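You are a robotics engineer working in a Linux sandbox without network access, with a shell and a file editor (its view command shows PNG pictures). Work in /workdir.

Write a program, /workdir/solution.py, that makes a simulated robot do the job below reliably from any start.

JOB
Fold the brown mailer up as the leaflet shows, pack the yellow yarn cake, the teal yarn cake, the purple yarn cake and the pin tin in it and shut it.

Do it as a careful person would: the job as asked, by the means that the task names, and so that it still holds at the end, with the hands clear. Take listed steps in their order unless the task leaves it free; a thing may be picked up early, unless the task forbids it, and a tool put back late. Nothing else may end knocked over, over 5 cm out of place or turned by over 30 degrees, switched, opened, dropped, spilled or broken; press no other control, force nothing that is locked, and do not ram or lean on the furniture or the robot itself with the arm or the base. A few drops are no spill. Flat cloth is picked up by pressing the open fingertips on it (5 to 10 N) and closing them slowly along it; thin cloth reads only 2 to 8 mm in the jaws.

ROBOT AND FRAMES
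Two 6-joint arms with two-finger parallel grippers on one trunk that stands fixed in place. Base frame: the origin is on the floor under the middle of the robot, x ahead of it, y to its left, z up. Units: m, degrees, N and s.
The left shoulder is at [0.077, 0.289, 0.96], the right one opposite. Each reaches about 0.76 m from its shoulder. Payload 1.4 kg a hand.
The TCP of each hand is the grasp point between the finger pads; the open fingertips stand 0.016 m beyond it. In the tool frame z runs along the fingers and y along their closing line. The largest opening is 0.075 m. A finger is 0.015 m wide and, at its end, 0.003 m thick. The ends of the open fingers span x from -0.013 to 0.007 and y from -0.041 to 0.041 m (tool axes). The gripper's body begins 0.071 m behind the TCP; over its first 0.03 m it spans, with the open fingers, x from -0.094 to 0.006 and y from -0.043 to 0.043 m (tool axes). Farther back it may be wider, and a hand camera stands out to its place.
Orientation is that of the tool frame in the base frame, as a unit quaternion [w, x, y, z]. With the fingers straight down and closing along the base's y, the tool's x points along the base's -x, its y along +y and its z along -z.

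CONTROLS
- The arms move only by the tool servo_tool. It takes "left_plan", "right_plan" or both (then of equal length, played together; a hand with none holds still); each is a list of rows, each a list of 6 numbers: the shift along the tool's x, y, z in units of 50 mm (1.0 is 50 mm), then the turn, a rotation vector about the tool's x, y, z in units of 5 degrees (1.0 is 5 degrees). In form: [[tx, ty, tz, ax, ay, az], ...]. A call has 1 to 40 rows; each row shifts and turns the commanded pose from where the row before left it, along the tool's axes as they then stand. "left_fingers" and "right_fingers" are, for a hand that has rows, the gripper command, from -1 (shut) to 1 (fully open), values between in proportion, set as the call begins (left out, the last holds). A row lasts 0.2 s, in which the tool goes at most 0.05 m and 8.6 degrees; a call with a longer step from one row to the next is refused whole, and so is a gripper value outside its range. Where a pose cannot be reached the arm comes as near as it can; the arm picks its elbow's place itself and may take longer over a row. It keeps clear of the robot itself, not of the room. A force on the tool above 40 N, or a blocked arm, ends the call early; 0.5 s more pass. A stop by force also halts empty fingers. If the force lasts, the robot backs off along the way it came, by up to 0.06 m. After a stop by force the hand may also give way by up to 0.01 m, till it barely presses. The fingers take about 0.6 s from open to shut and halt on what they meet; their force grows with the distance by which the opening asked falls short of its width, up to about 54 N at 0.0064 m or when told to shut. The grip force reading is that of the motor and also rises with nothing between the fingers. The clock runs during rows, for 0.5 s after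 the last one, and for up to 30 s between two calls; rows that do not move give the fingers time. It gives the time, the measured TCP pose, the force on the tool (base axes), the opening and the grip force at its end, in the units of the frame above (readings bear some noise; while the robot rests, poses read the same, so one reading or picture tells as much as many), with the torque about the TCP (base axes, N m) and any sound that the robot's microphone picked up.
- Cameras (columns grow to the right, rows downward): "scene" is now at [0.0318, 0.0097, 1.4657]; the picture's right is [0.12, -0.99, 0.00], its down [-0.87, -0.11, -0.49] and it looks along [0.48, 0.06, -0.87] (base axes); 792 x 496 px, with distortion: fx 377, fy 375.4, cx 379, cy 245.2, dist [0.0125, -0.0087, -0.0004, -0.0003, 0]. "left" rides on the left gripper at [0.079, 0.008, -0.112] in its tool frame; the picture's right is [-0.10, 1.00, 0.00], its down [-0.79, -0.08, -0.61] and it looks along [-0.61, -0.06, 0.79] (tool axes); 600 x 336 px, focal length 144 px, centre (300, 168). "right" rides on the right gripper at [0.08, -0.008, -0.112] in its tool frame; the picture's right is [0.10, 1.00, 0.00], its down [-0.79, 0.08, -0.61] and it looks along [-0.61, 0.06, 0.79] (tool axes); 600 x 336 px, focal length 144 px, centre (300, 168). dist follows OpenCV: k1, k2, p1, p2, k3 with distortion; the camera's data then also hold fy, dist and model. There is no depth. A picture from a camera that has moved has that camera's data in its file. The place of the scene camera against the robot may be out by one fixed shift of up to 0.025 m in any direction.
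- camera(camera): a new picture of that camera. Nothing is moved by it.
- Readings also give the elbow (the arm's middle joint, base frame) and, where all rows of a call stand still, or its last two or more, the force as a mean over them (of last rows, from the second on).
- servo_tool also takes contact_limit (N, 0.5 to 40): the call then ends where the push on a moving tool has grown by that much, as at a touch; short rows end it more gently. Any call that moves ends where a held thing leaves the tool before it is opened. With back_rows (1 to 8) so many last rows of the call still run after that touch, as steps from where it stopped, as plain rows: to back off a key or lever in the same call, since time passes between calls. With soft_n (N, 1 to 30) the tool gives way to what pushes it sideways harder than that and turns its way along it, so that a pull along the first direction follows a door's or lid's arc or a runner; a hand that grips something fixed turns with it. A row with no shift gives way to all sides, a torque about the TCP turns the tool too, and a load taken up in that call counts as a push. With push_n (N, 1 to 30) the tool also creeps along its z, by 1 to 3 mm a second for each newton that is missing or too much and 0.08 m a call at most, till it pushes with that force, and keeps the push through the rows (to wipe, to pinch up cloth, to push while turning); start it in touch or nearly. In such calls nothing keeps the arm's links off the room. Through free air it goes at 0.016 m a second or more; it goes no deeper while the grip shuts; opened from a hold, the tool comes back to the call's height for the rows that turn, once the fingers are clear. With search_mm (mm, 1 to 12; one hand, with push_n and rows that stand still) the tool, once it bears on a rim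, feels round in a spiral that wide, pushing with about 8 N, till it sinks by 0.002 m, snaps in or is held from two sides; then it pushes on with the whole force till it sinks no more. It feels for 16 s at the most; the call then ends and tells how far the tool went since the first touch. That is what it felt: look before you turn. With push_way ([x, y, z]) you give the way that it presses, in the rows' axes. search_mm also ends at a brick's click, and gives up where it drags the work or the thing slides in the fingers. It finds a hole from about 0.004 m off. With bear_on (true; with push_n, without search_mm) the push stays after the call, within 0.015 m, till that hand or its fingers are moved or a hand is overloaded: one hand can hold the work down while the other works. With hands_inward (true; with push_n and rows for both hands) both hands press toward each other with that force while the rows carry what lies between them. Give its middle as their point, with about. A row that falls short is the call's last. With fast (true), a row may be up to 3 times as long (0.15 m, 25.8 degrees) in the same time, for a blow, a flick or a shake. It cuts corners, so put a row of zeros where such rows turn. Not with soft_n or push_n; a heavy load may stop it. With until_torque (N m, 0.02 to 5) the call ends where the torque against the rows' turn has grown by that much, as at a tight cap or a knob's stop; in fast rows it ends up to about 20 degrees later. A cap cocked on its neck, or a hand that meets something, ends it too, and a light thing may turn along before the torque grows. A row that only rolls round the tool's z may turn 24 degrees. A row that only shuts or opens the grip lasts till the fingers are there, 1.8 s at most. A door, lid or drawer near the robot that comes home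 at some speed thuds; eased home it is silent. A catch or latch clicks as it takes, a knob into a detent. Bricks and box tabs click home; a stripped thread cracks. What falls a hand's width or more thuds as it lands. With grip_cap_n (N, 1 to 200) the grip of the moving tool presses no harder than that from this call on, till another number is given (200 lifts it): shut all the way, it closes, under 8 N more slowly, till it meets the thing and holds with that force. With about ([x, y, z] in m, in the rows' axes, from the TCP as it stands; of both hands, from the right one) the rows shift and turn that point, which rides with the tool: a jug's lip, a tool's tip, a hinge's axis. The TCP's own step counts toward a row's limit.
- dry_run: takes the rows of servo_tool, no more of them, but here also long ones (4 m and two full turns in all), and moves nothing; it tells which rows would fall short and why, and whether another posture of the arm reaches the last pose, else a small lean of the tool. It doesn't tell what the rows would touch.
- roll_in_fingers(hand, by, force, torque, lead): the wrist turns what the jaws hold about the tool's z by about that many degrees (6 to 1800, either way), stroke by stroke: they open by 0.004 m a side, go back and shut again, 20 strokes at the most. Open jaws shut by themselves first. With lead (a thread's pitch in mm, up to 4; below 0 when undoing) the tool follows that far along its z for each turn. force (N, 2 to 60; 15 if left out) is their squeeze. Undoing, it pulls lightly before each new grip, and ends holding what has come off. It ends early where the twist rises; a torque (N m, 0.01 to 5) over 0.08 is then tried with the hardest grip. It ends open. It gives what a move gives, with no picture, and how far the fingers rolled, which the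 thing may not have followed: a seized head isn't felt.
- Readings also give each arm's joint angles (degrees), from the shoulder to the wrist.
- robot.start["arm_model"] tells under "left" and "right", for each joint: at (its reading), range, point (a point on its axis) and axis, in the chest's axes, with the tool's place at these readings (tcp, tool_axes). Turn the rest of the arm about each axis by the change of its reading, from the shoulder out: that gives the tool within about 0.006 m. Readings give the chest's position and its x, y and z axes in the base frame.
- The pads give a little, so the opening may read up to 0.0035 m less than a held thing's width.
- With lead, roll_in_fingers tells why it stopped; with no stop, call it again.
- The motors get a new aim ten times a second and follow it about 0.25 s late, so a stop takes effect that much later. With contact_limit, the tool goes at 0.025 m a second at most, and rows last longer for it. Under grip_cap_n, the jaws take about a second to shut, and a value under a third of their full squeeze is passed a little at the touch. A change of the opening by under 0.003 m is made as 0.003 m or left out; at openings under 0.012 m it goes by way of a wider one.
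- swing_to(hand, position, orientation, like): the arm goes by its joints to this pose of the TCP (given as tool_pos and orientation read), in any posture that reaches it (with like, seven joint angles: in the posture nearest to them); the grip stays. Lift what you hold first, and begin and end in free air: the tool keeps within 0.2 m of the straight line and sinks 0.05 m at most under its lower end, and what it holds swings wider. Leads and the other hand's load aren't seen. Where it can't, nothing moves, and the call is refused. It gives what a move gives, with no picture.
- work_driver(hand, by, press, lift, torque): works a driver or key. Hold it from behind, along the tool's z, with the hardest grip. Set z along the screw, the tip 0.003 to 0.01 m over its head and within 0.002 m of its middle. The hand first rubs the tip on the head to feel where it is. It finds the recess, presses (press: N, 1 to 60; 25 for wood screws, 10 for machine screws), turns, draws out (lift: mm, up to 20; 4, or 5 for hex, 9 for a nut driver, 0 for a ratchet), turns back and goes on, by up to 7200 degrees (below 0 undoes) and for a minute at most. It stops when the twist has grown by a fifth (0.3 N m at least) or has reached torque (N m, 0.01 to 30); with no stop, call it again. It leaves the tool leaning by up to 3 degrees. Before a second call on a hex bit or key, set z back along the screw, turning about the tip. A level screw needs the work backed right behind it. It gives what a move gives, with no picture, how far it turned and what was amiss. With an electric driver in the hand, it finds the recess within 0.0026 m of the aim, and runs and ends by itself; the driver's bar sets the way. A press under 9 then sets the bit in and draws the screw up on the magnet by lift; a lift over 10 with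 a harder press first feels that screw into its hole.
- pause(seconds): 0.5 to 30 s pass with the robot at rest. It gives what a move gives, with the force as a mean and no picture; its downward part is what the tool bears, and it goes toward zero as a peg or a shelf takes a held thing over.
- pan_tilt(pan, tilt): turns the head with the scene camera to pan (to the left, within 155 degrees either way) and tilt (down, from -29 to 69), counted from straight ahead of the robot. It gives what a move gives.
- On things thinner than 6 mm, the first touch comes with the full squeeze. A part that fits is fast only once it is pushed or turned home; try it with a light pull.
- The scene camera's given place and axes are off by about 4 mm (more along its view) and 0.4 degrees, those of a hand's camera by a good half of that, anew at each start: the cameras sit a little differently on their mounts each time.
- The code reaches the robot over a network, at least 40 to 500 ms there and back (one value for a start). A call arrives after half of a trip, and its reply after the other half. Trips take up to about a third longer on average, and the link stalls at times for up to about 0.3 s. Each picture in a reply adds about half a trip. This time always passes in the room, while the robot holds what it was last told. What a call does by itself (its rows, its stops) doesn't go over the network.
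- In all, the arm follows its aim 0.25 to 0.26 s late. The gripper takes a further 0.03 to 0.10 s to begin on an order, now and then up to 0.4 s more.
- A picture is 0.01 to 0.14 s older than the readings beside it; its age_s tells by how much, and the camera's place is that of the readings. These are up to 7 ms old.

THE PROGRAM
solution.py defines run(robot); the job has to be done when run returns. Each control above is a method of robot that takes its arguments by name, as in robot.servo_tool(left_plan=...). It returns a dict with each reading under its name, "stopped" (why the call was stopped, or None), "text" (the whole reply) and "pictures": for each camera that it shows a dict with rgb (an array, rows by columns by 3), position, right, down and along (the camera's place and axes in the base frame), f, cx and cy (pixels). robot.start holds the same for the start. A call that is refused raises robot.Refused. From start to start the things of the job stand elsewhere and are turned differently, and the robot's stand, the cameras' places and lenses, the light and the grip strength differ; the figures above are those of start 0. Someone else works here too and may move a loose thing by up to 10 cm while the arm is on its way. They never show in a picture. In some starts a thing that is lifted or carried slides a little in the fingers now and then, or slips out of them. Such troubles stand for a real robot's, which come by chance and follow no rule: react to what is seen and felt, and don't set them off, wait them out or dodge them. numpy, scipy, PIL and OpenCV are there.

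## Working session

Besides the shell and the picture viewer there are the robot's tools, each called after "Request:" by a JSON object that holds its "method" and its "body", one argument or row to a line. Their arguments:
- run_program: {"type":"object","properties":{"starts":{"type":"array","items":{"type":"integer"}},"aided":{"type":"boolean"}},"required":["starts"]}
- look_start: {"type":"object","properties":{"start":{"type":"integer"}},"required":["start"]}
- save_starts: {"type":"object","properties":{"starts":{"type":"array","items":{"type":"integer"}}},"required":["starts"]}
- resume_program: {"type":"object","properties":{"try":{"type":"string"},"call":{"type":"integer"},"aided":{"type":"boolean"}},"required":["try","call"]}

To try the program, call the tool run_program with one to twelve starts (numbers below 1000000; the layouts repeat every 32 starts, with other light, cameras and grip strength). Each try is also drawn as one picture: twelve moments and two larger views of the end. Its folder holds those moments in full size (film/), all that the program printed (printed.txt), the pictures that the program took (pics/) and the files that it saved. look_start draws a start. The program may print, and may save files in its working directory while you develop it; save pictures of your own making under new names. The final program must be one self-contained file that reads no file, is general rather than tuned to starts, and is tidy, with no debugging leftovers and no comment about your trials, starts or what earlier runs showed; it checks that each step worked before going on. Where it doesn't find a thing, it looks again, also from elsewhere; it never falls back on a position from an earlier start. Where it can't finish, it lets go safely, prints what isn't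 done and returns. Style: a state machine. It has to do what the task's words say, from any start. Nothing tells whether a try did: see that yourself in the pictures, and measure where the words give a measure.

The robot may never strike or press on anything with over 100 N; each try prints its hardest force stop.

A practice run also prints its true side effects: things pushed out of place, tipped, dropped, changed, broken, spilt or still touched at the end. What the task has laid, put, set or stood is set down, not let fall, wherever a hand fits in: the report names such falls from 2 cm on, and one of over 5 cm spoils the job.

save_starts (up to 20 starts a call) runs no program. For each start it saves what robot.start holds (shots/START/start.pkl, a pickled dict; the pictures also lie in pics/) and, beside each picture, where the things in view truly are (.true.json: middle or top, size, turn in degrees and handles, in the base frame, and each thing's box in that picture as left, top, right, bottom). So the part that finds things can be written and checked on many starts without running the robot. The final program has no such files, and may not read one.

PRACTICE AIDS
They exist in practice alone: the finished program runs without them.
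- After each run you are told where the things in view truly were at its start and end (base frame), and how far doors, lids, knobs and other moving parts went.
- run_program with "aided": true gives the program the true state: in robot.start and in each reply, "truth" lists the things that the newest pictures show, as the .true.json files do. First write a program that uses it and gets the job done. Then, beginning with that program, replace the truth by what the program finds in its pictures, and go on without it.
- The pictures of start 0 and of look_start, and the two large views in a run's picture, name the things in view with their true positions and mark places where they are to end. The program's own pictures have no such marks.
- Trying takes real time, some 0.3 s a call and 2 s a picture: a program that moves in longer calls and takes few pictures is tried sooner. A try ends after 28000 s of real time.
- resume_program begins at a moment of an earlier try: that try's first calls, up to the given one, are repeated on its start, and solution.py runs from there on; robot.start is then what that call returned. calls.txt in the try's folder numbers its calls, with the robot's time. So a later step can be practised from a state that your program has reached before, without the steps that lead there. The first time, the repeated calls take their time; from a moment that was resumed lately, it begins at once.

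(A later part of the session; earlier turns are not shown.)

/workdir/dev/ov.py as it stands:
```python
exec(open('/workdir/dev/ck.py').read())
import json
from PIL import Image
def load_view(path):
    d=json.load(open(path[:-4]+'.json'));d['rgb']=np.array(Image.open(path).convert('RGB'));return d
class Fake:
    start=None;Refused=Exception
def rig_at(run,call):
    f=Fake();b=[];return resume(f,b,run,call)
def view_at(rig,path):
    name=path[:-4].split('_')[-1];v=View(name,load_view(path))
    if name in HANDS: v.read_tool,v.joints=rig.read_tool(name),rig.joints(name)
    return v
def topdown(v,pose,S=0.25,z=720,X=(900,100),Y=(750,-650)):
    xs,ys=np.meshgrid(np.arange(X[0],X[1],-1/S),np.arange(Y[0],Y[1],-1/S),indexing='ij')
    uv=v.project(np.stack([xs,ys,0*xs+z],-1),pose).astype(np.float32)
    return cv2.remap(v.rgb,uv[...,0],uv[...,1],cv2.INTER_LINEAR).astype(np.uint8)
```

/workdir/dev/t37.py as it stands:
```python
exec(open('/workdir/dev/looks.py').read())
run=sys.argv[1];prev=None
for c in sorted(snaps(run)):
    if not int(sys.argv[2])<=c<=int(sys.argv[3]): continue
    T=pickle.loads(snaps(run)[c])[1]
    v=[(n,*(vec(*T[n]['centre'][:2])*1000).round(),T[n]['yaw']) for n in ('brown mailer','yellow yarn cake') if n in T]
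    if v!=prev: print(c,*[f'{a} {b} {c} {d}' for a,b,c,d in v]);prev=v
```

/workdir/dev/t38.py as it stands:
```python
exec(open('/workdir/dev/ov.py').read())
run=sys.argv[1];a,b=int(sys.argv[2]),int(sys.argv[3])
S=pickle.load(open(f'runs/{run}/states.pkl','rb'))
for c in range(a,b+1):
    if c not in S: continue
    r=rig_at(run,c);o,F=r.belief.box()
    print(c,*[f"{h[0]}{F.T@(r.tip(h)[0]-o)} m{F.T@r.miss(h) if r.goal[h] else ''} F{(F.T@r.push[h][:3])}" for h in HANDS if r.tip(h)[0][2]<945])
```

```bash
cd /workdir; n=$(grep -m1 'tuck the lid in' runs/154_start454/log.txt | sed 's/\[\([0-9]*\)\].*/\1/'); python3 dev/t38.py 154_start454 $((n+8)) $((n+48)); python3 dev/t37.py 154_start454 $n $((n+50)) | cut -c1-40; n=$(grep -m1 'tuck the lid in' runs/154_start464/log.txt | sed 's/\[\([0-9]*\)\].*/\1/'); python3 dev/t38.py 154_start464 $((n+8)) $((n+48)) | cut -c1-75; python3 dev/t37.py 154_start464 $n $((n+50)) | cut -c1-40
```

```text
678 r[ -8.4 -94.8  39.3] m[ 1.4 -0.   1.7] F[0. 0. 0.]
679 r[ -6.7 -94.4  42.1] m[-0.3 -0.4 -1.1] F[0. 0. 0.]
680 r[ -8.1 -94.   40.8] m[ 1.1 -0.8  0.2] F[ 0.  0. -7.]
681 r[ -8.1 -94.   40.8] m[ 1.1 -0.8  0.2] F[ 0.  0. -7.]
682 r[ -8.1 -94.   40.7] m[ 1.1 -0.8  0.3] F[ 0.  0. -7.]
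683 l[ 47.4   2.4 180.8] m[0.9 2.5 0.4] F[-0.1  0.  -0. ] r[ -8.  -94.   40.6] m[ 1.  -0.8  0.4] F[ 0.  0. -7.]
685 l[ 48.8   4.9 180.7] m[-0.5 -0.1  0.4] F[-0.1  0.  -0. ] r[ -8.1 -93.9  40.7] m[ 1.1 -0.9  0.3] F[ 0.  0. -7.]
686 l[ 32.4   5.1 172. ] m[-1.  -0.2 -3.1] F[-0.1 -0.  -0.3] r[ -8.1 -94.   40.7] m[ 1.1 -0.8  0.3] F[ 0.  0. -7.]
687 l[ 28.1   5.  156.4] m[-0.3 -0.1  2.5] F[ 0.4  0.  -1.3] r[ -8.1 -94.   40.7] m[ 1.1 -0.8  0.3] F[ 0.  0. -7.]
688 l[ 28.7   6.2 150. ] m[-0.2 -1.3 -2.1] F[ 1.  -0.  -2.5] r[ -8.1 -94.   40.7] m[ 1.1 -0.8  0.3] F[ 0.  0. -7.]
689 l[ 30.3   6.  137.3] m[ 0.2 -1.1 -0.4] F[ 1.9  0.  -4. ] r[ -8.1 -94.   40.7] m[ 1.1 -0.8  0.3] F[ 0.  0. -7.]
690 l[ 26.4   6.2 135.1] m[-1.5 -1.3  1.5] F[ 2.  -0.  -4.2] r[ -8.1 -93.9  40.7] m[ 1.1 -0.9  0.3] F[ 0.  0. -7.]
691 l[ 25.    4.4 140. ] m[-0.1  0.5 -3.4] F[ 0.  0. -1.] r[ -8.1 -93.9  40.6] m[ 1.1 -0.9  0.4] F[ 0.  0. -7.]
692 l[ 24.5   4.4 141.7] m[ 0.5  0.5 -5.1] F[ 0.  0. -1.] r[ -7.  -94.4  41.6] m[-1.1  0.5 -1. ] F[0. 0. 0.]
693 l[ 24.4   4.2 142. ] m[ 0.6  0.7 -5.4] F[ 0.  0. -1.] r[ -6.8 -93.8  42.1] m[-1.3 -0.1 -1.5] F[0. 0. 0.]
694 l[ 24.3   3.9 142.7] m[ 0.6  1.  -6.2] F[ 0.  0. -1.] r[ -5.9 -92.4 127.7] m[-2.2 -1.6 -3.1] F[0. 0. 0.]
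695 l[ 24.2   3.6 143.2] m[ 0.7  1.3 -6.6] F[ 0.  0. -1.]
696 l[  6.1   3.7 136.1] m[ 4.3  1.2 -7.2] F[ 0.   0.  -1.5]
697 l[ -8.1   3.9 126. ] m[ 6.1  1.  -5.9] F[ 0.   0.  -3.2]
698 l[-29.2   6.5 103.3] m[16.5 -1.6  5.9] F[ 0.   0.  -4.5]
699 l[-35.3   6.2  90.4] m[14.  -1.4  6.3] F[ 0.   0.  -1.9]
700 l[-37.8   5.2  75.8] m[10.3 -0.3  7. ] F[ 0.   0.  -1.5]
701 l[-37.1   2.5  65.3] m[5.9 2.4 2.6] F[ 0.   0.  -1.5]
702 l[-41.1   3.   57.5] m[8.8 1.9 4.6] F[ 0.  0. -6.]
703 l[-42.6   4.   60.7] m[7.7 0.9 2.6] F[ 0.  0. -6.]
704 l[-42.4   5.5  65. ] m[ 6.4 -0.6  2.4] F[ 0.  0. -6.]
705 l[-44.6   5.   66.8] m[ 1.3 -0.1 -1.5] F[ 0.  0. -6.]
707 l[-45.7   5.1  64.3] m[ 2.2 -0.2 -2.7] F[ 0.  0. -8.]
709 l[-48.2   5.5  62.3] m[ 4.7 -0.6 -0.7] F[  0.   0. -14.]
710 l[-38.9   0.4  70. ] m[-4.5  4.4 -7.2] F[0. 0. 0.]
711 l[-37.8  25.5 131.9] m[-2.6  2.1 -3. ] F[0. 0. 0.]
712
713
714 r[  82.3 -289.7   68.3] m[-2.3 -0.3  1.7] F[0. 0. 0.]
715 r[  82.3 -289.7   68.3] m[-2.3 -0.3  1.7] F[0. 0. 0.]
716
668 brown mailer 415.0 -14.0 -88.0 yello
694 brown mailer 414.0 -15.0 -88.0 yello
695 brown mailer 414.0 -15.0 -88.0 yello
696 brown mailer 412.0 -15.0 -88.0 yello
699 brown mailer 414.0 -15.0 -88.0 yello
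700 brown mailer 421.0 -15.0 -89.0 yello
701 brown mailer 428.0 -16.0 -88.0 yello
702 brown mailer 428.0 -16.0 -88.0 yello
703 brown mailer 428.0 -16.0 -88.0 yello
704 brown mailer 428.0 -16.0 -89.0 yello
705 brown mailer 433.0 -16.0 -89.0 yello
710 brown mailer 434.0 -18.0 -89.0 yello
711 brown mailer 433.0 -17.0 -89.0 yello
631 r[ -6.2 -94.8  41.3] m[-0.8  0.  -0.3] F[0. 0. 0.]
632 r[ -6.1 -95.1  41.4] m[-0.9  0.3 -0.4] F[0. 0. 0.]
633 r[ -6.9 -95.5  40.3] m[-0.1  0.7  0.7] F[ 0.  0. -7.]
634 r[ -6.7 -95.7  40.3] m[-0.1  0.7  0.7] F[ 0.  0. -7.]
635 r[ -6.7 -95.7  40.2] m[-0.1  0.7  0.8] F[ 0.  0. -7.]
636 l[ 52.6   4.3 182.7] m[ 1.1  0.6 -1.3] F[0. 0. 0.] r[ -6.7 -95.6  40.2]
639 l[ 55.6   5.5 180. ] m[-1.9 -0.6  1.4] F[0. 0. 0.] r[ -6.7 -95.6  40.2]
640 l[ 35.    6.5 171.1] m[ 1.3 -1.6 -1.3] F[-0.1  0.  -0.3] r[ -6.6 -95.7 
641 l[ 32.5   5.7 159. ] m[-0.2 -0.8  0.9] F[ 0.4 -0.  -1.3] r[ -6.6 -95.7 
642 l[ 33.1   5.8 146.5] m[-0.6 -0.9  2.4] F[ 1.   0.  -2.5] r[ -6.6 -95.7 
643 l[ 35.5   6.1 134.4] m[-1.4 -1.2  3.3] F[ 1.8  0.  -4.1] r[ -6.6 -95.7 
644 l[ 34.7   6.6 131.8] m[-6.2 -1.7  5.9] F[ 1.9  0.  -4.3] r[ -6.5 -95.7 
645 l[ 31.3   6.3 136.9] m[-2.8 -1.4  0.8] F[ 0.  0. -1.] r[ -6.6 -95.6  40
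646 l[ 30.8   6.5 137.3] m[-2.3 -1.6  0.4] F[ 0.  0. -1.] r[ -5.2 -95.7  40
647 l[ 30.1   6.7 137.7] m[-1.7 -1.8  0.1] F[ 0.  0. -1.] r[ -3.9 -95.9  41
648 l[ 29.8   6.6 138.2] m[-1.3 -1.7 -0.5] F[ 0.  0. -1.] r[ -1.6 -90.9 129
649 l[ 29.3   6.5 138.8] m[-0.8 -1.7 -1. ] F[ 0.  0. -1.]
650 l[  7.9   7.7 132.5] m[ 5.2 -2.9 -2. ] F[ 0.   0.  -1.5]
651 l[ -4.2   7.9 124.9] m[ 4.1 -3.  -3.2] F[ 0.   0.  -1.5]
652 l[-15.6   8.  114.2] m[ 4.1 -3.2 -3.5] F[ 0.   0.  -1.9]
653 l[-24.1   7.   97.2] m[ 3.5 -2.2  0.6] F[ 0.   0.  -2.4]
654 l[-30.5   5.4  81.3] m[ 3.2 -0.5  2. ] F[ 0.   0.  -1.6]
655 l[-34.1   5.2  65.4] m[ 2.9 -0.3  2.5] F[ 0.   0.  -1.5]
656 l[-35.7   4.8  60.6] m[3.4 0.1 1.6] F[ 0.  0. -6.]
657 l[-36.1   6.1  60.3] m[ 1.3 -1.3  3. ] F[ 0.  0. -6.]
658 l[-37.5   8.4  60.4] m[ 1.6 -3.5  7. ] F[ 0.  0. -6.]
659 l[-41.4  10.2  58. ] m[-1.9 -5.3  7.3] F[ 0.  0. -6.]
661 l[-41.6  10.4  56.9] m[-1.8 -5.5  4.7] F[ 0.  0. -8.]
662 l[-40.2   3.9  65. ] m[-3.2  0.9 -2.2] F[0. 0. 0.]
663 l[-35.7  26.1 132. ] m[-4.7  1.6 -3.1] F[0. 0. 0.]
664
665
666 r[  83.1 -287.7   65.7] m[-3.1 -2.3  4.3] F[0. 0. 0.]
667 r[  83.1 -287.7   65.7] m[-3.1 -2.3  4.3] F[0. 0. 0.]
668
623 brown mailer 403.0 -16.0 -89.0 yello
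646 brown mailer 403.0 -16.0 -88.0 yello
647 brown mailer 402.0 -15.0 -88.0 yello
648 brown mailer 401.0 -15.0 -88.0 yello
649 brown mailer 401.0 -16.0 -88.0 yello
650 brown mailer 395.0 -14.0 -89.0 yello
652 brown mailer 395.0 -15.0 -89.0 yello
653 brown mailer 396.0 -15.0 -89.0 yello
654 brown mailer 398.0 -17.0 -89.0 yello
655 brown mailer 398.0 -18.0 -89.0 yello
656 brown mailer 400.0 -18.0 -89.0 yello
657 brown mailer 400.0 -17.0 -89.0 yello
658 brown mailer 400.0 -16.0 -89.0 yello
659 brown mailer 401.0 -14.0 -89.0 yello
```

```bash
cd /workdir; cat src/h_lid.py; cat dev/devsol.sh; ls runs 2>/dev/null | tail; ls | head -50
```

```text
# ---------------------------------------------------------------- the lid

TRAY = {"front": 90, "back": 90, **{f"{hand} {name}": 90 for hand in HANDS
                                    for name in ("front ear", "back ear", "outer", "rim", "inner")}}
WING_PATH = (0, 119), (20, 118), (40, 117), (60, 116), (80, 116), (100, 117), (120, 118), (138, 119), (151, 119)  # angle, y
STRADDLE = 36  # the opening in which the fingers keep the tuck flap folded under the lid


def tuck_aim(hand, lid, tuck, tilt, opening, finger, rest, radius=33, lean=38):
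    """The aim at which the front (-1) or rear (1) fingertip holds the tuck flap, pushing towards the lid's hinge."""
    corner = on_panel({**TRAY, "lid": lid, "tuck": tuck}, "tuck", 211.5 + radius, 0, 0)
    axes = ry(-tilt) @ stance(hand, lean, 90, 90)
    place = corner + 6.5 * axes[:, 0] * np.sign(axes[2, 0]) - ry(-tilt)[:, 0] * finger * opening / 2
    push = spring(STIFF["tuck"], tuck, rest) / (radius * np.sin(max(tuck, 40) * RAD)) * unit(vec(54, 0, 54.6) - corner)
    return place + sided(hand, 0, 10, 0), axes, push + ry(-lid) @ vec(-spring(STIFF["lid"], lid) / 100, 0, 0)


def tuck_pinch(hand, lid, tuck):
    return tuck_aim(hand, lid, tuck, min(lid + tuck, 72), CARD, 1, 0, 24, 46)[:2]


def pinch_tuck(rig, hand):
    angles = rig.belief.angles()
    grip = tuck_pinch(hand, angles["back"] + angles["lid"] - 90, angles["tuck"])
    pinch(rig, hand, above(grip, 50), grip, 40, 200)


def fold_wing(rig, hand):
    """Fold a wing of the upright lid forward while the other hand holds the lid by its tuck flap."""
    holder, again = OTHER[hand], rig.shape.get(hand + " wing", 0) > 75
    first, last = vec(56, 88, 0), vec(53, 55, -35)
    pinch_tuck(rig, holder)
    rig.move({holder: (*rig.goal[holder], -6 * UP)}, least=2, hold=0)
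    work(rig, holder, (*tuck_pinch(holder, 0, 0), -6 * UP), least=3)
    look_held(rig, {"lid": 0, "tuck": 0})
    held = rig.tip(holder)[0]

    def pushed(angle, y=119, rest=0, offset=(0, 0, 0)):
        """The aim follows the lid, which leans and slides as far as the hand that holds it gives way."""
        axes = stance(hand, *first + (last - first) * np.clip(angle / 90, 0, 1))
        place, axes, push = bend(TRAY, hand + " wing", angle, 170, SIDE[hand] * y, axes, rest)
        tip = np.ravel(seen_from(rig.belief["box"], [rig.tip(holder)[0]]))
        drift = vec(0.55 * (tip[0] - tuck_pinch(holder, 0, 0)[0][0]), rig.tip(holder)[0][1] - held[1], 0)
        return place + sided(hand, *offset) + drift, axes, push

    work(rig, hand, pushed(-20, offset=(4, 40, 0))[:2], 0, step=25, hold=1)
    work(rig, hand, pushed(-20), step=12, hold=0)
    for stage in (*WING_PATH, (165 if again else 158, 119)):
        rig.close_in(hand, placed(rig, pushed(*stage)))
    rig.reading = rig.robot.pause(seconds=9)
    work(rig, hand, [pushed(angle, rest=80) for angle in (120, 95, 62)], step=8)
    lift_off(rig, hand)
    park(rig, hand)
    let_go(rig, holder)
    check_crease(rig, hand + " wing", 81 if again else 84, 91, 60, 20)


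def crease_tuck(rig, hand):
    """Turn the pinched flap as far as the wrist goes and lean the lid back under it; then set the lid upright again."""
    def folding(lid, tuck):
        pull = spring(STIFF["tuck"], tuck) + spring(STIFF["lid"], -lid)
        return *tuck_pinch(hand, lid, tuck), ry(-lid) @ vec(pull / 104, 0, -2)

    hold_side(rig, OTHER[hand])
    pinch_tuck(rig, hand)
    work(rig, hand, [folding(*stage) for stage in ((0, 30), (0, 55), (-8, 78), (-24, 96), (-40, 112))], step=10, hold=25)
    work(rig, hand, [tuck_pinch(hand, *stage) for stage in ((-20, 80), (0, 62), (12, 58), (24, 48))], step=10, hold=8)
    work(rig, hand, tuck_pinch(hand, 4, 60), step=10)
    place, axes = rig.goal[hand]
    rig.move({hand: (place, axes)}, {hand: 30}, hold=3)
    rig.move({hand: [(place - axes[:, 2] * 50, axes), (place - axes[:, 2] * 50 + UP * 45, axes)]}, step=15)
    park(rig, hand)
    let_go(rig, OTHER[hand])
    tuck = look_from_side(rig, *({"lid": 0, "tuck": tuck} for tuck in (62, 35, 5)))["tuck"]
    if tuck < 50:
        raise Failure(f"the tuck flap stands at {tuck:.0f} degrees only")


def lid_aim(hand, lid, tilt, opening, force):
    """The aim at which the rear fingertip presses the lid down."""
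    corner = on_panel({**TRAY, "lid": lid}, "lid", 178, SIDE[hand] * 10, 0)
    axes = ry(-tilt) @ stance(hand, 38, 90, 90)
    return corner + 6.5 * axes[:, 0] * np.sign(axes[2, 0]) - ry(-tilt)[:, 0] * opening / 2, axes, -force * UP


def lid_angle(rig):
    """Look how far the lid is down."""
    guesses = ({"lid": lid, "tuck": tuck} for lid, tuck in ((90, 90), (68, 103), (45, 68), (22, 68), (2, 64)))
    return look_from_side(rig, *guesses)["lid"]


def press_lid(rig, hand, opening):
    """Press on the lid, harder if it sticks, until it is down; hold it there to set its crease."""
    for force in (8, 14, 20):
        work(rig, hand, lid_aim(hand, 91, -6, opening, force), least=3)
        rig.reading = rig.robot.pause(seconds=7)
        if rig.miss(hand)[2] > -2:
            break
    work(rig, hand, lid_aim(hand, 90, -6, opening, 0), least=3)
    lift_off(rig, hand)
    park(rig, hand)


def lower_lid(rig, hand, start):
    """Bring the straddled lid down step by step, pressing harder while its wings rub on the walls."""
    push = 1.5
    for lid in (*np.linspace(start, 73, 7)[1:], 73, 73, 73):
        work(rig, hand, (*tuck_aim(hand, lid, 118, lid - 28, STRADDLE, -1, 62)[:2], -push * UP), step=8, least=2, hold=0)
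        lag = -rig.miss(hand)[2]
        push = np.clip(push + (lag - 2) / 3, 1.5, 9)
        if lid == 73 and lag < 5:
            break
    if lag > 10:
        raise Failure("the lid does not go down")


def tuck_in(rig, hand):
    """Roll the tuck flap under between the fingers, lower it behind the front wall and let it spring against it."""
    rest = lid_angle(rig)
    if rest > 55 and rig.shape["tuck"] > 84:
        return
    if rest > 45:
        raise Failure("the lid hangs too low for the fingers to roll its tuck flap under")
    upright = rest < 12
    if upright:
        arrange(rig, LOCKED)
        hold_side(rig, OTHER[hand])
    first = tuck_aim(hand, rest, 50, rest - 10, 46, -1, 62)
    work(rig, hand, above(first, 60), 46, step=30)
    work(rig, hand, first, step=8)
    rig.settle([hand], 1, 3)
    for lid, tuck, tilt in ((6, 65, -12), (7, 80, -14), (7, 97, -17), (8, 114, -20)):
        work(rig, hand, tuck_aim(hand, rest + lid, tuck, rest + tilt, 46, -1, 62), step=6)
    last = tuck_aim(hand, rest + 9, 116, rest - 20, STRADDLE, -1, 62)
    work(rig, hand, last, STRADDLE, hold=3)
    work(rig, hand, (*last[:2], -UP), least=3)
    if upright:
        let_go(rig, OTHER[hand])
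    lower_lid(rig, hand, rest + 10)
    for lid, tilt, opening in ((79, 36, STRADDLE), (82, 20, 37), (84, 0, 39), (88, -6, 54)):
        work(rig, hand, lid_aim(hand, lid, tilt, opening, 6), opening, step=8)
    press_lid(rig, hand, 54)
    if lid_angle(rig) < 55 or rig.shape["tuck"] < 84:
        raise Failure("the tuck flap did not go in behind the front wall")


def shut_lid(rig, hand):
    """Press the lid again if it still stands proud of the walls."""
    if rig.shape["lid"] < 85:
        touch = lid_aim(hand, rig.shape["lid"], -6, 0, 0)
        work(rig, hand, above(touch, 40), 0, step=30)
        work(rig, hand, touch, step=8)
        press_lid(rig, hand, 0)
        if lid_angle(rig) < 85:
            raise Failure(f"the lid stands at {rig.shape['lid']:.0f} degrees only")
#!/bin/sh
cat > /workdir/solution.py <<'E2'
exec(open('/workdir/dev/dv.py').read())
@dev
def run(robot,box):
    play(fresh(robot,box),states())
E2
151_start442
152_start470
152_start472
152_start476
152_start477
153_start472
154_start454
154_start461
154_start464
154_start504
__pycache__
dev
old
pics
runs
shots
solution.py
src
start0
```

```bash
cd /workdir; cat src/c_motion.py src/i_run.py; cat dev/dv.py
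```

```text
# ---------------------------------------------------------------- moving the arms

FRICTION = vec(0.42, 0.22, 0.3, 0.72, 0.7, 0.77)       # how far each joint rests behind its command when idle
GEAR_LOSS = 0.15                                       # and how much farther for each degree of strain
WEIGHT = vec(0, 36, 26, 4.3, 4.3, 0)                   # what each joint carries (N)
SAG = vec(0, 0.014, 0.055, 0.05, 0.14, 0)              # the share of it that the motors do not make up for
MOST_STRAIN, MOST_LAG = 15.0, 102.0                    # an arm that lags much more counts as blocked
BACKLASH = vec(0.2, 0.06, 0.02, 0.07, 0.1, 0.06)       # how far each link rests behind its motor
STIFFNESS = vec(80, 80, 80, 10, 10, 10) * 1000 * RAD   # N mm for a degree


def matrix_of(quaternion):
    return Rotation.from_quat(np.roll(quaternion, -1)).as_matrix()


def wrench(push=()):
    return np.r_[push, np.zeros(6)][:6]


def plan(hand, commands):
    """The servo's rows that lead from each set of joint angles to the next."""
    poses = [chain(hand, joints)[:2] for joints in commands]
    return [np.r_[a[1].T @ (b[0] - a[0]) / 50, rotvec(a[1].T @ b[1]) / 5].tolist() for a, b in zip(poses, poses[1:])]


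def friction(hand, joints, strain):
    """For each joint, the dead band about its command and the sag under the arm's weight (degrees)."""
    _, frame, places, ways = chain(hand, joints)
    levers = jacobian(places[5] + 50 * frame[:, 2], places, ways)[2] / RAD
    levers[1] = 0.6 * levers[1] + 0.4 * jacobian((places[2] + places[3]) / 2, places, ways)[2, 1] / RAD
    carried = WEIGHT * levers / STIFFNESS
    return FRICTION + GEAR_LOSS * np.abs(carried + strain), SAG * carried


class Rig:
    """The robot, driven in true coordinates: it makes up for the arms' errors and their joints' friction."""

    def __init__(self, robot):
        self.robot = robot
        self.belief = Belief()
        self.reading = robot.start
        self.clicks = 0
        self.site = None
        self.head = None
        self.seen = None
        self.shape = {}
        self.locked = set()
        self.carried = None
        self.command = {hand: self.read_joints(hand) for hand in HANDS}
        self.exact = dict.fromkeys(HANDS, False)
        self.way = {hand: np.zeros(6) for hand in HANDS}
        self.strain = {hand: np.zeros(6) for hand in HANDS}
        self.goal = {hand: None for hand in HANDS}
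        self.push = {hand: np.zeros(6) for hand in HANDS}

    def read_tool(self, hand):
        return np.array(self.reading[hand + "_tool_pos"]) * 1000, matrix_of(self.reading[hand + "_orientation"])

    def read_joints(self, hand):
        """The joint readings, sharpened with the finer reading of the tool's place."""
        joints = np.delete(np.array(self.reading[hand + "_joint angles"], float), 2)
        at, _, places, ways = chain(hand, joints)
        slope = jacobian(at, places, ways)[:3]
        return joints + slope.T @ np.linalg.solve(slope @ slope.T + 8 * np.eye(3), self.read_tool(hand)[0] - at)

    def joints(self, hand):
        return self.read_joints(hand) - BACKLASH * self.way[hand]

    def tip(self, hand):
        """The true pose of the point midway between the fingers' ends."""
        place, axes = chain(hand, self.joints(hand), self.belief[hand])[:2]
        return place + axes @ TIP, axes

    def width(self, hand):
        return self.reading[hand + "_width"] * 1000

    def solve(self, hand, pose, seed=None):
        return solve_arm(hand, pose, seed, self.belief[hand])

    def view(self, name):
        view = View(name, self.robot.camera(camera=name)["pictures"][name])
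        if name in HANDS:
            view.read_tool, view.joints = self.read_tool(name), self.joints(name)
        return view

    def permits(self, hand, first, last):
        """Whether the robot's own check lets the hand go to the first pose and on to the last."""
        first, last = (self.solve(hand, pose)[0] for pose in (first, last))
        rows = plan(hand, [*np.linspace(self.command[hand], first, 5), (first + last) / 2, last])
        return "fall short" not in self.robot.dry_run(**{hand + "_plan": rows})["text"]

    def fill(self, commands):
        """The commands with further rows put in wherever a step would be too long."""
        rows = {hand: [self.command[hand]] for hand in commands}
        for targets in zip(*commands.values()):
            steps = [(chain(hand, rows[hand][-1]), chain(hand, target)) for hand, target in zip(commands, targets)]
            parts = int(np.ceil(max(max(np.linalg.norm(b[0] - a[0]) / 42, np.linalg.norm(rotvec(a[1].T @ b[1])) / 7.6, 1)
                                    for a, b in steps)))
            for hand, target in zip(commands, targets):
                rows[hand] += list(np.linspace(rows[hand][-1], target, parts + 1)[1:])
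        return rows

    def send(self, commands, openings=None, **options):
        """Play rows of commanded joint angles, as many for each hand.

        A stop sets both arms' commands back to where the arms are.  Unless a thing is being carried, the
        stop that reports a thing leaving the fingers is only card giving way, and the rows go on.
        """
        options.update({hand + "_fingers": float(np.clip(width / 37.5 - 1, -1, 1))
                        for hand, width in (openings or {}).items()})
        for _ in range(12):
            rows = self.fill(commands)
            plans = {hand + "_plan": plan(hand, rows[hand][:41]) for hand in rows}
            self.reading = self.robot.servo_tool(**plans, **options)
            self.clicks += self.reading["text"].count("click")
            stop, played = self.reading["stopped"], min(map(len, plans.values()))
            holding = {hand: self.command[hand] for hand in HANDS if stop and hand not in rows and self.push[hand].any()}
            self.command.update({hand: rows[hand][played] for hand in rows})
            for hand in HANDS if stop else rows if "out of reach" in self.reading["text"] else ():
                self.command[hand], self.exact[hand] = self.read_joints(hand), False
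            if stop and (self.carried or "left the tool" not in stop):
                raise Failure(stop)
            if stop:
                played = int(re.search(r"row (\d+)|$", stop)[1] or played) - 1
            commands = {hand: rows[hand][played + 1:] for hand in rows}
            count = len(next(iter(commands.values())))
            if not count:
                return
            commands.update({hand: [command] * count for hand, command in holding.items()})
        raise Failure("the arms were stopped again and again")

    def swing(self, hand, pose):
        """Go by the joints to a pose in free air, after which the arm's command is known exactly."""
        joints = solve_arm(hand, pose)[0]
        self.reading = self.robot.swing_to(hand=hand, position=((pose[0] - pose[1] @ TIP) / 1000).tolist(),
                                           orientation=np.roll(Rotation.from_matrix(pose[1]).as_quat(), 1).tolist())
        self.command[hand], self.exact[hand] = joints, True
        self.way[hand] = np.clip((joints - self.read_joints(hand)) / FRICTION, -1, 1)
        self.goal[hand], self.push[hand], self.strain[hand] = None, np.zeros(6), np.zeros(6)

    def lead(self, hand, aims, steady):
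        """Commands under which the joints, for all their friction, follow the aims and push as asked.

        Steady commands go on from the last goal, not from where the joints are, which keeps a push or a miss as it is.
        """
        now, way, before, rows = self.joints(hand), self.way[hand], self.strain[hand], []
        if steady:
            now = self.solve(hand, self.goal[hand], now)[0]
        for *pose, push in aims:
            joints, miss = self.solve(hand, pose, now)
            if miss > 7:
                raise Failure(f"the {hand} hand cannot reach {np.round(pose[0])}")
            _, _, places, ways = chain(hand, joints)
            slope = jacobian(pose[0], places, ways)
            strain = slope.T @ (push / vec(RAD, RAD, RAD, 1, 1, 1)) / STIFFNESS
            strain /= max(1, np.abs(strain).max() / MOST_STRAIN)
            way = np.clip(way + (joints - now + strain - before) / 0.2, -1, 1)
            band, sag = friction(hand, joints, strain)
            ahead = (BACKLASH + band) * way + sag + strain
            rows.append(joints + ahead / max(1, np.linalg.norm(slope[:3] @ ahead) / MOST_LAG))
            now, before = joints, strain
        self.way[hand], self.strain[hand] = way, before
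        return rows

    def move(self, paths, openings=None, step=12.0, hold=2, least=1, steady=False, **options):
        """Take the fingertips through aims (as many for each hand), at most step mm to a row.

        An aim is a place, tool axes and, if the hand is to push there, a force or a wrench.
        """
        aims = {}
        for hand, path in paths.items():
            aims[hand] = [(*(self.goal[hand] or self.tip(hand)), self.push[hand])]
            aims[hand] += [(*aim[:2], wrench(*aim[2:])) for aim in (path if isinstance(path, list) else [path])]
        rows = {hand: [] for hand in aims}
        for pairs in zip(*(zip(path, path[1:]) for path in aims.values())):
            parts = int(np.ceil(max(max(np.linalg.norm(b[0] - a[0]) / step, least,
                                        np.linalg.norm(rotvec(a[1].T @ b[1])) / min(7, step / 2.5)) for a, b in pairs)))
            for hand, (a, b) in zip(aims, pairs):
                rows[hand] += [(*blend(a, b, k), a[2] + (b[2] - a[2]) * k) for k in np.arange(1, parts + 1) / parts]
        commands = {hand: self.lead(hand, rows[hand], steady) for hand in aims}
        for hand in aims:
            commands[hand] += commands[hand][-1:] * hold
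            self.goal[hand], self.push[hand] = rows[hand][-1][:2], rows[hand][-1][2]
        self.send(commands, openings, **options)

    def miss(self, hand):
        """From the fingertips to their goal."""
        return self.goal[hand][0] - self.tip(hand)[0]

    def check_free(self, hand):
        if np.linalg.norm(self.miss(hand)) > 25:
            raise Failure(f"something is in the {hand} hand's way")

    def close_in(self, hand, aims):
        """Go through aims that lie in a row, each shifted by as much as the one before was missed by."""
        for place, *rest in aims:
            self.check_free(hand)
            self.move({hand: (place + self.miss(hand), *rest)}, step=8, least=2, hold=1, steady=True)
        self.check_free(hand)

    def settle(self, hands, tolerance=1.0, tries=4):
        """Nudge the joints until the fingertips are on their goals."""
        for _ in range(tries):
            commands = {}
            for hand in hands:
                self.check_free(hand)
                place, axes = self.tip(hand)
                miss = np.r_[self.goal[hand][0] - place, rotvec(self.goal[hand][1] @ axes.T)]
                if np.linalg.norm(miss[:3]) < tolerance:
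                    continue
                slope = jacobian(place, *chain(hand, self.joints(hand))[2:]) * vec(1, 1, 1, .3, .3, .3)[:, None]
                miss[3:] *= 0.3
                step = np.linalg.solve(slope.T @ slope + 0.02 * np.eye(6), slope.T @ miss)
                way = np.clip(self.way[hand] + step / 0.1, -1, 1)
                band = friction(hand, self.joints(hand), self.strain[hand])[0]
                command = self.command[hand] + step + (band + BACKLASH) * (way - self.way[hand]) * 0.9
                commands[hand], self.way[hand] = [command] * 2, way
            if not commands:
                return
            self.send(commands)


# ---------------------------------------------------------------- the state machine

STATES = {  # for each state: the stage whose work place it needs, its action and the action's arguments
    "find the blank": (None, survey),
    "gauge the arms": (None, calibrate),
    "gauge the arms at the work place": (FLAT, calibrate),
    "lift the lid's edge": (FLAT, pry_flap, "right", "wing"),
    "lift the right edge": (FLAT, pry_flap, "right", "inner"),
    "lift the left edge": (FLAT, pry_flap, "left", "inner"),
    "lift the front edge": (FLAT, lift_front),
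    "raise the back wall": (FLAT, raise_back),
    "raise the front wall": (RAISED, raise_front),
    "fold the right ears in": (RAISED, fold_ears, "right"),
    "fold the left ears in": (RAISED, fold_ears, "left"),
    "raise the left wall": (RAISED, raise_side, "left", 76),
    "raise the right wall": (RAISED, raise_side, "right", 88),
    "roll the right wall over": (RAISED, roll_side, "right", True),
    "roll the left wall over": (LOCKED, roll_side, "left", False),
    **{f"pack the {count} thing": (LOCKED, pack) for count in ("first", "second", "third", "fourth")},
    "fold the left wing": (PACKED, fold_wing, "left"),
    "fold the right wing": (PACKED, fold_wing, "right"),
    "fold the tuck flap": (LOCKED, crease_tuck, "left"),
    "tuck the lid in": (None, tuck_in, "left"),
    "press the lid shut": (None, shut_lid, "left"),
}
TRIES = 4


def withdraw(rig):
    """Put down what is carried, take all push off, let go and park both hands."""
    try:
        if rig.carried and holds(rig, rig.carried.hand):
            take_back(rig)
    finally:
        rig.carried = None
    for hand in HANDS:
        if np.linalg.norm(rig.tip(hand)[0] - parking(hand)[0]) > 30:
            rig.goal[hand] = rig.tip(hand)
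            let_go(rig, hand, min(75, rig.width(hand) + 20))


def play(rig, todo):
    """Go through the states in order; one that fails is entered again once the hands are clear."""
    failures, troubles = 0, (Failure, rig.robot.Refused, ArithmeticError, ValueError)
    while todo and failures < TRIES:
        stage, action, *arguments = STATES[todo[0]]
        try:
            if failures:
                withdraw(rig)
            if stage is not None:
                arrange(rig, stage)
            action(rig, *arguments)
            todo, failures = todo[1:], 0
        except troubles as trouble:
            print(f"Could not {todo[0]}: {trouble}")
            failures += 1
    if todo:
        try:
            withdraw(rig)
        except troubles as trouble:
            print(f"Could not take the hands away: {trouble}")
        print("Not done: " + "; ".join(todo))
    else:
        print("The mailer is folded, packed and shut.")


def run(robot):
    play(Rig(robot), list(STATES))
import sys,glob,pickle,time,os
for _f in sorted(glob.glob('/workdir/src/*.py')): exec(compile(open(_f).read(),_f,'exec'))
np.set_printoptions(precision=1,suppress=True,linewidth=200)
TN={'front wall':'front','back wall':'back','lid':'lid','tuck flap':'tuck'}
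for a in HANDS: TN.update({a+' outer wall':a+' outer',a+' wall top':a+' rim',a+' inner wall':a+' inner',a+' front ear':a+' front ear',a+' back ear':a+' back ear',a+' lid wing':a+' wing'})
SHORT={n:(n if ' ' not in n else n[0].upper()+''.join(w[0] for w in n.split()[1:])) for n in CREASES}
class Spy:
    """wraps robot; keeps truth"""
    def __init__(s,robot):
        s.r=robot;s.start=robot.start;s.Refused=robot.Refused;s.T={};s.ang={};s.fresh={};s.n=0;s.note(robot.start)
    def note(s,r):
        tr=r.get('truth') or []
        if isinstance(tr,dict): tr=tr['things']
        if tr: s.fresh={}
        for t in tr:
            n=t['name'].replace('brown mailer ','');s.T[n]=t
            if n in TN: s.ang[TN[n]]=s.fresh[TN[n]]=t['now']
        ex=[l for l in r['text'].split('\n') if l and not l.startswith(('time','left_','right_','chest','head','left joints','right joints','truth','camera','picture','stops so','every row','right hand would','left hand would'))]
        if (ex or r['stopped']) and not r.get('pictures'): print(f'   ![{s.n}]',r['stopped'],[e[:160] for e in ex])
    def __getattr__(s,k):
        f=getattr(s.r,k)
        def g(**kw):
            r=f(**kw);s.n+=1;s.note(r);return r
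        return g
    def box(s):
        t=s.T['brown mailer'];return vec(t['centre'][0]*1000,t['centre'][1]*1000,wrap(t['yaw']+90))
    def say(s):
        t=s.T['brown mailer']
        said=s.__dict__.setdefault('said',{});new=[n for n in CREASES if n in s.fresh and abs(s.fresh[n]-said.get(n,0))>.9];said.update({n:s.fresh[n] for n in new})
        return f"box{s.box()}"+(f" t{t['tilt']} " if t['tilt'] else ' ')+' '.join(f'{SHORT[n]}:{s.fresh[n]:.0f}' for n in new)
def overlay(rig,view,S=2):
    b=rig.belief;pose=b.camera_on_box(view)
    im=cv2.resize(view.rgb,None,fx=S,fy=S,interpolation=cv2.INTER_CUBIC).clip(0,255).astype(np.uint8)
    for n,(Q,o) in panel_frames(b.angles()).items():
        W=clip_near(np.c_[PANELS[n][3],np.full(len(PANELS[n][3]),1.5)]@Q.T+o,pose)
        if len(W): cv2.polylines(im,[np.round(((view.project(W,pose)+.5)*S-.5)*8).astype(np.int32)],True,(0,0,255),1,cv2.LINE_AA,3)
    if hasattr(b,'last'):
        for p in b.last['targets']: cv2.circle(im,tuple(np.round((p+.5)*S-.5).astype(int)),1,(0,255,0),-1)
    return im
def W(rig,p,R):
    o,F=rig.belief.box();return o+F@np.array(p,float),F@R
def peek(rig,tag='',cam='scene'):
    v=rig.view(cam);print(f'[{rig.robot.n}] {tag}',rig.robot.say());return v
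exec('class _L:\n'+open('/workdir/dev/load.txt').read());Rig.load=_L.load
def br(rig,h,tag,off=0):
    o,F=rig.belief.box();p,R=rig.tip(h);g=rig.goal[h]
    print(f"{tag} {h[0]}{F.T@(p+R[:,1]*off-o)} d{np.round(F.T@(p-g[0]))} L{F.T@rig.load(h)} w{rig.width(h):.1f}",end=' | ')

def ang_(rig,tag,*names):
    rig.view('scene');print(f'[{rig.robot.n}]',tag,{SHORT[n]:rig.robot.fresh.get(n) for n in names},rig.robot.box())

def true_box(rig):
    rig.belief.reset(WHERE['box'],rig.robot.box(),[1,1,.3])
def A(rig,tag='',cam='scene'):
    rig.view(cam);print(f'[{rig.robot.n}]',tag,rig.robot.say())

import atexit
SNAPS={}
def snap(rig):
    if isinstance(rig.robot,Spy):
        d={k:v for k,v in rig.__dict__.items() if k not in('robot','belief','seen','width')};d['site']=d.get('site') and d['site'].__dict__;d['carried']=d.get('carried') and d['carried'].__dict__
        d['reading']={k:v for k,v in d['reading'].items() if k not in('pictures','truth')}
        SNAPS[rig.robot.n]=pickle.dumps((rig.robot.n,rig.robot.T,rig.robot.ang,d,{k:v for k,v in rig.belief.__dict__.items() if k!='last'}))
def _hook(name):
    f=getattr(Rig,name)
    def g(self,*a,**k):
        snap(self);return f(self,*a,**k)
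    setattr(Rig,name,g)
for _n in('move','view','settle'): _hook(_n)
def dev(f):
    def run(robot):
        box=[]
        try: f(robot,box)
        except Failure as e: print('FAILURE',e)
        finally:
            if box and sys.exc_info()[0] is None: snap(box[0]);print('END call',box[0].robot.n)
            pickle.dump(SNAPS,open('states.pkl','wb'))
    return run
def resume(robot,box,run,call):
    n,T,ang,d,b=pickle.loads(pickle.load(open(glob.glob(f'/workdir/runs/{run:03d}_*/states.pkl')[0] if isinstance(run,int) else f'/workdir/runs/{run}/states.pkl','rb'))[call])
    robot.start=d['reading']
    spy=Spy(robot);spy.n=n;spy.T=T;spy.ang=ang
    rig=Rig(spy);rig.__dict__.update(d);rig.belief.__dict__.update(b);box.append(rig)
    if 'shape' not in d: rig.shape={n:a for n,a in rig.belief.angles().items() if a>10}
    if 'locked' not in d: rig.locked={n for n,a in rig.shape.items() if a in(89,90)} if rig.shape.get('right rim')==90 else set()
    if isinstance(rig.carried,dict): load=Load.__new__(Load);load.__dict__.update(rig.carried);rig.carried=load
    if rig.site: site=Site.__new__(Site);site.__dict__.update(rig.site);rig.site=site
    if rig.site: site.places=Site(site.table,(site.front,site.right),(site.corner,rotvec(site.axes)[2])).places
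    return rig

LOG=[]
def log(*a): LOG.append(' '.join(map(str,a)));open('log.txt','w').write('\n'.join(LOG)+'\n')
_print=print
def print(*a,**k):
    if os.getcwd().startswith("/workdir") and not os.path.basename(os.getcwd())[:3].isdigit() and sys.argv[0].endswith(".py") and "dev" in sys.argv[0]: return _print(*a,**k)
    log(*a)
    if str(a[0]).startswith(('Could','Not done','The mailer','END','FAIL')) : _print(*a,**k)
_look=look
def look(rig,*g,**k):
    out=_look(rig,*g,**k);s=rig.robot
    if isinstance(s,Spy) and s.T:
        e=rig.belief['box']-s.box();e[2]=wrap(e[2]);said=s.__dict__.setdefault('said2',{})
        new=[n for n in CREASES if n in s.fresh and (abs(s.fresh[n]-said.get(n,(0,0))[0])>1.5 or abs(out[n]-said.get(n,(0,0))[1])>2.5)]
        said.update({n:(s.fresh[n],out[n]) for n in new})
        hid=[n for n in CREASES if n not in s.fresh and abs(out[n]-said.get(n,(0,0))[1])>2.5];said.update({n:(said.get(n,(0,0))[0],out[n]) for n in hid})
        log(f"  [{s.n}] box{s.box()} e{e}",*[f'{SHORT[n]}:{s.fresh[n]:.0f}/{out[n]:.0f}' for n in new],*[f'{SHORT[n]}:?/{out[n]:.0f}' for n in hid])
    return out
def _wrap(name,f):
    def g(rig,*a):
        snap(rig);log(f'[{rig.robot.n}] t{rig.reading["time"]:.0f} >> {name}');f(rig,*a)
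    return g
for _k,(_n,_f,*_a) in STATES.items(): STATES[_k]=(_n,_wrap(_k,_f),*_a)
_take=take
def take(rig,hand,name,lean=LEAN):
    g=_take(rig,hand,name,lean);s=rig.robot
    log(f'  [{s.n}] took {name} {hand} w{rig.width(hand):.1f} at',rig.site.things[name][:2],'e',(rig.site.things[name][:2]-vec(*s.T[name]['centre'][:2])*1000) if name in s.T else '','off',rig.carried.offset);return g
_slide=slide
def slide(rig,leg):
    log(f'  [{rig.robot.n}] slide',leg[0],leg[-1]);_slide(rig,leg)
_tow=tow
def tow(rig,leg):
    log(f'  [{rig.robot.n}] tow',leg[0],leg[-1]);_tow(rig,leg)
_lc=look_closely
def look_closely(rig,v,*g):
    out=_lc(rig,v,*g);log(f'  [{rig.robot.n}] close',out,*[f'{SHORT[k]}:{rig.robot.ang.get(k)}/{rig.shape.get(k,0):.0f}' for k in g[0]]);return out
def states(first=None,last=None):
    S=list(STATES);i=0 if first is None else [k for k,n in enumerate(S) if first in n][0];j=len(S) if last is None else [k for k,n in enumerate(S) if last in n][0]+1
    return S[i:j]
def fresh(robot,box):
    rig=Rig(Spy(robot));box.append(rig);return rig
_pack=pack
def _packlog(rig):
    _pack(rig);n=rig.site.packed[-1];s=rig.robot
    if n in s.T: log('   packed',n,np.ravel(seen_from(s.box(),[vec(*s.T[n]['centre'])*1000])),s.T[n].get('tilt'))
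for _k in STATES:
    if _k.startswith('pack'): STATES[_k]=(STATES[_k][0],_wrap(_k,_packlog))

_pry=pry
def pry(rig,hand,*a):
    ws=[];_w=work
    def w(*a,**k):
        _w(*a,**k);ws.append(f"{rig.width(hand):.1f}:{rig.reading[hand+'_finger_force']:.0f}")
    globals()['work']=w
    try: h=_pry(rig,hand,*a)
    finally: globals()['work']=_w
    log('   pry',*ws[4:7])

def resumes(robot,box,*cases):
    for run,call,*rest in cases:
        d=pickle.loads(pickle.load(open(f'/workdir/runs/{run}/states.pkl','rb'))[call])[3]
        if abs(d['reading']['time']-robot.start['time'])<3: return resume(robot,box,run,call),rest
    raise Failure('no such case %s'%robot.start['time'])
_lower=lower_lid
def lower_lid(rig,hand,start):
    _w=work;out=[]
    def w(*a,**k):
        _w(*a,**k);out.append(f'{-rig.push[hand][2]:.0f}:{-rig.miss(hand)[2]:.0f}')
    globals()['work']=w
    try: _lower(rig,hand,start)
    finally: globals()['work']=_w;log('   lower',*out)

def traced(rig,f,names,cams=('scene','right'),hand='right'):
    _w=work
    def w(rig_,h,*a,**k):
        _w(rig_,h,*a,**k)
        if rig.tip(h)[0][2]>800: return
        got={}
        for c in cams: rig.view(c);got.update(rig.robot.fresh)
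        o,F=rig.belief.box()
        log(f'[{rig.robot.n}] {h[0]} m{F.T@rig.miss(hand) if rig.goal[hand] else ""} w{rig.width(hand):.1f}',*[f'{SHORT[n]}:{got[n]:.0f}' for n in names if n in got],rig.robot.box(),rig.clicks)
    globals()['work']=w
    try: f()
    finally: globals()['work']=_w
RN=['right outer','right rim','right inner','right front ear','right back ear','front','back','right wing']
```

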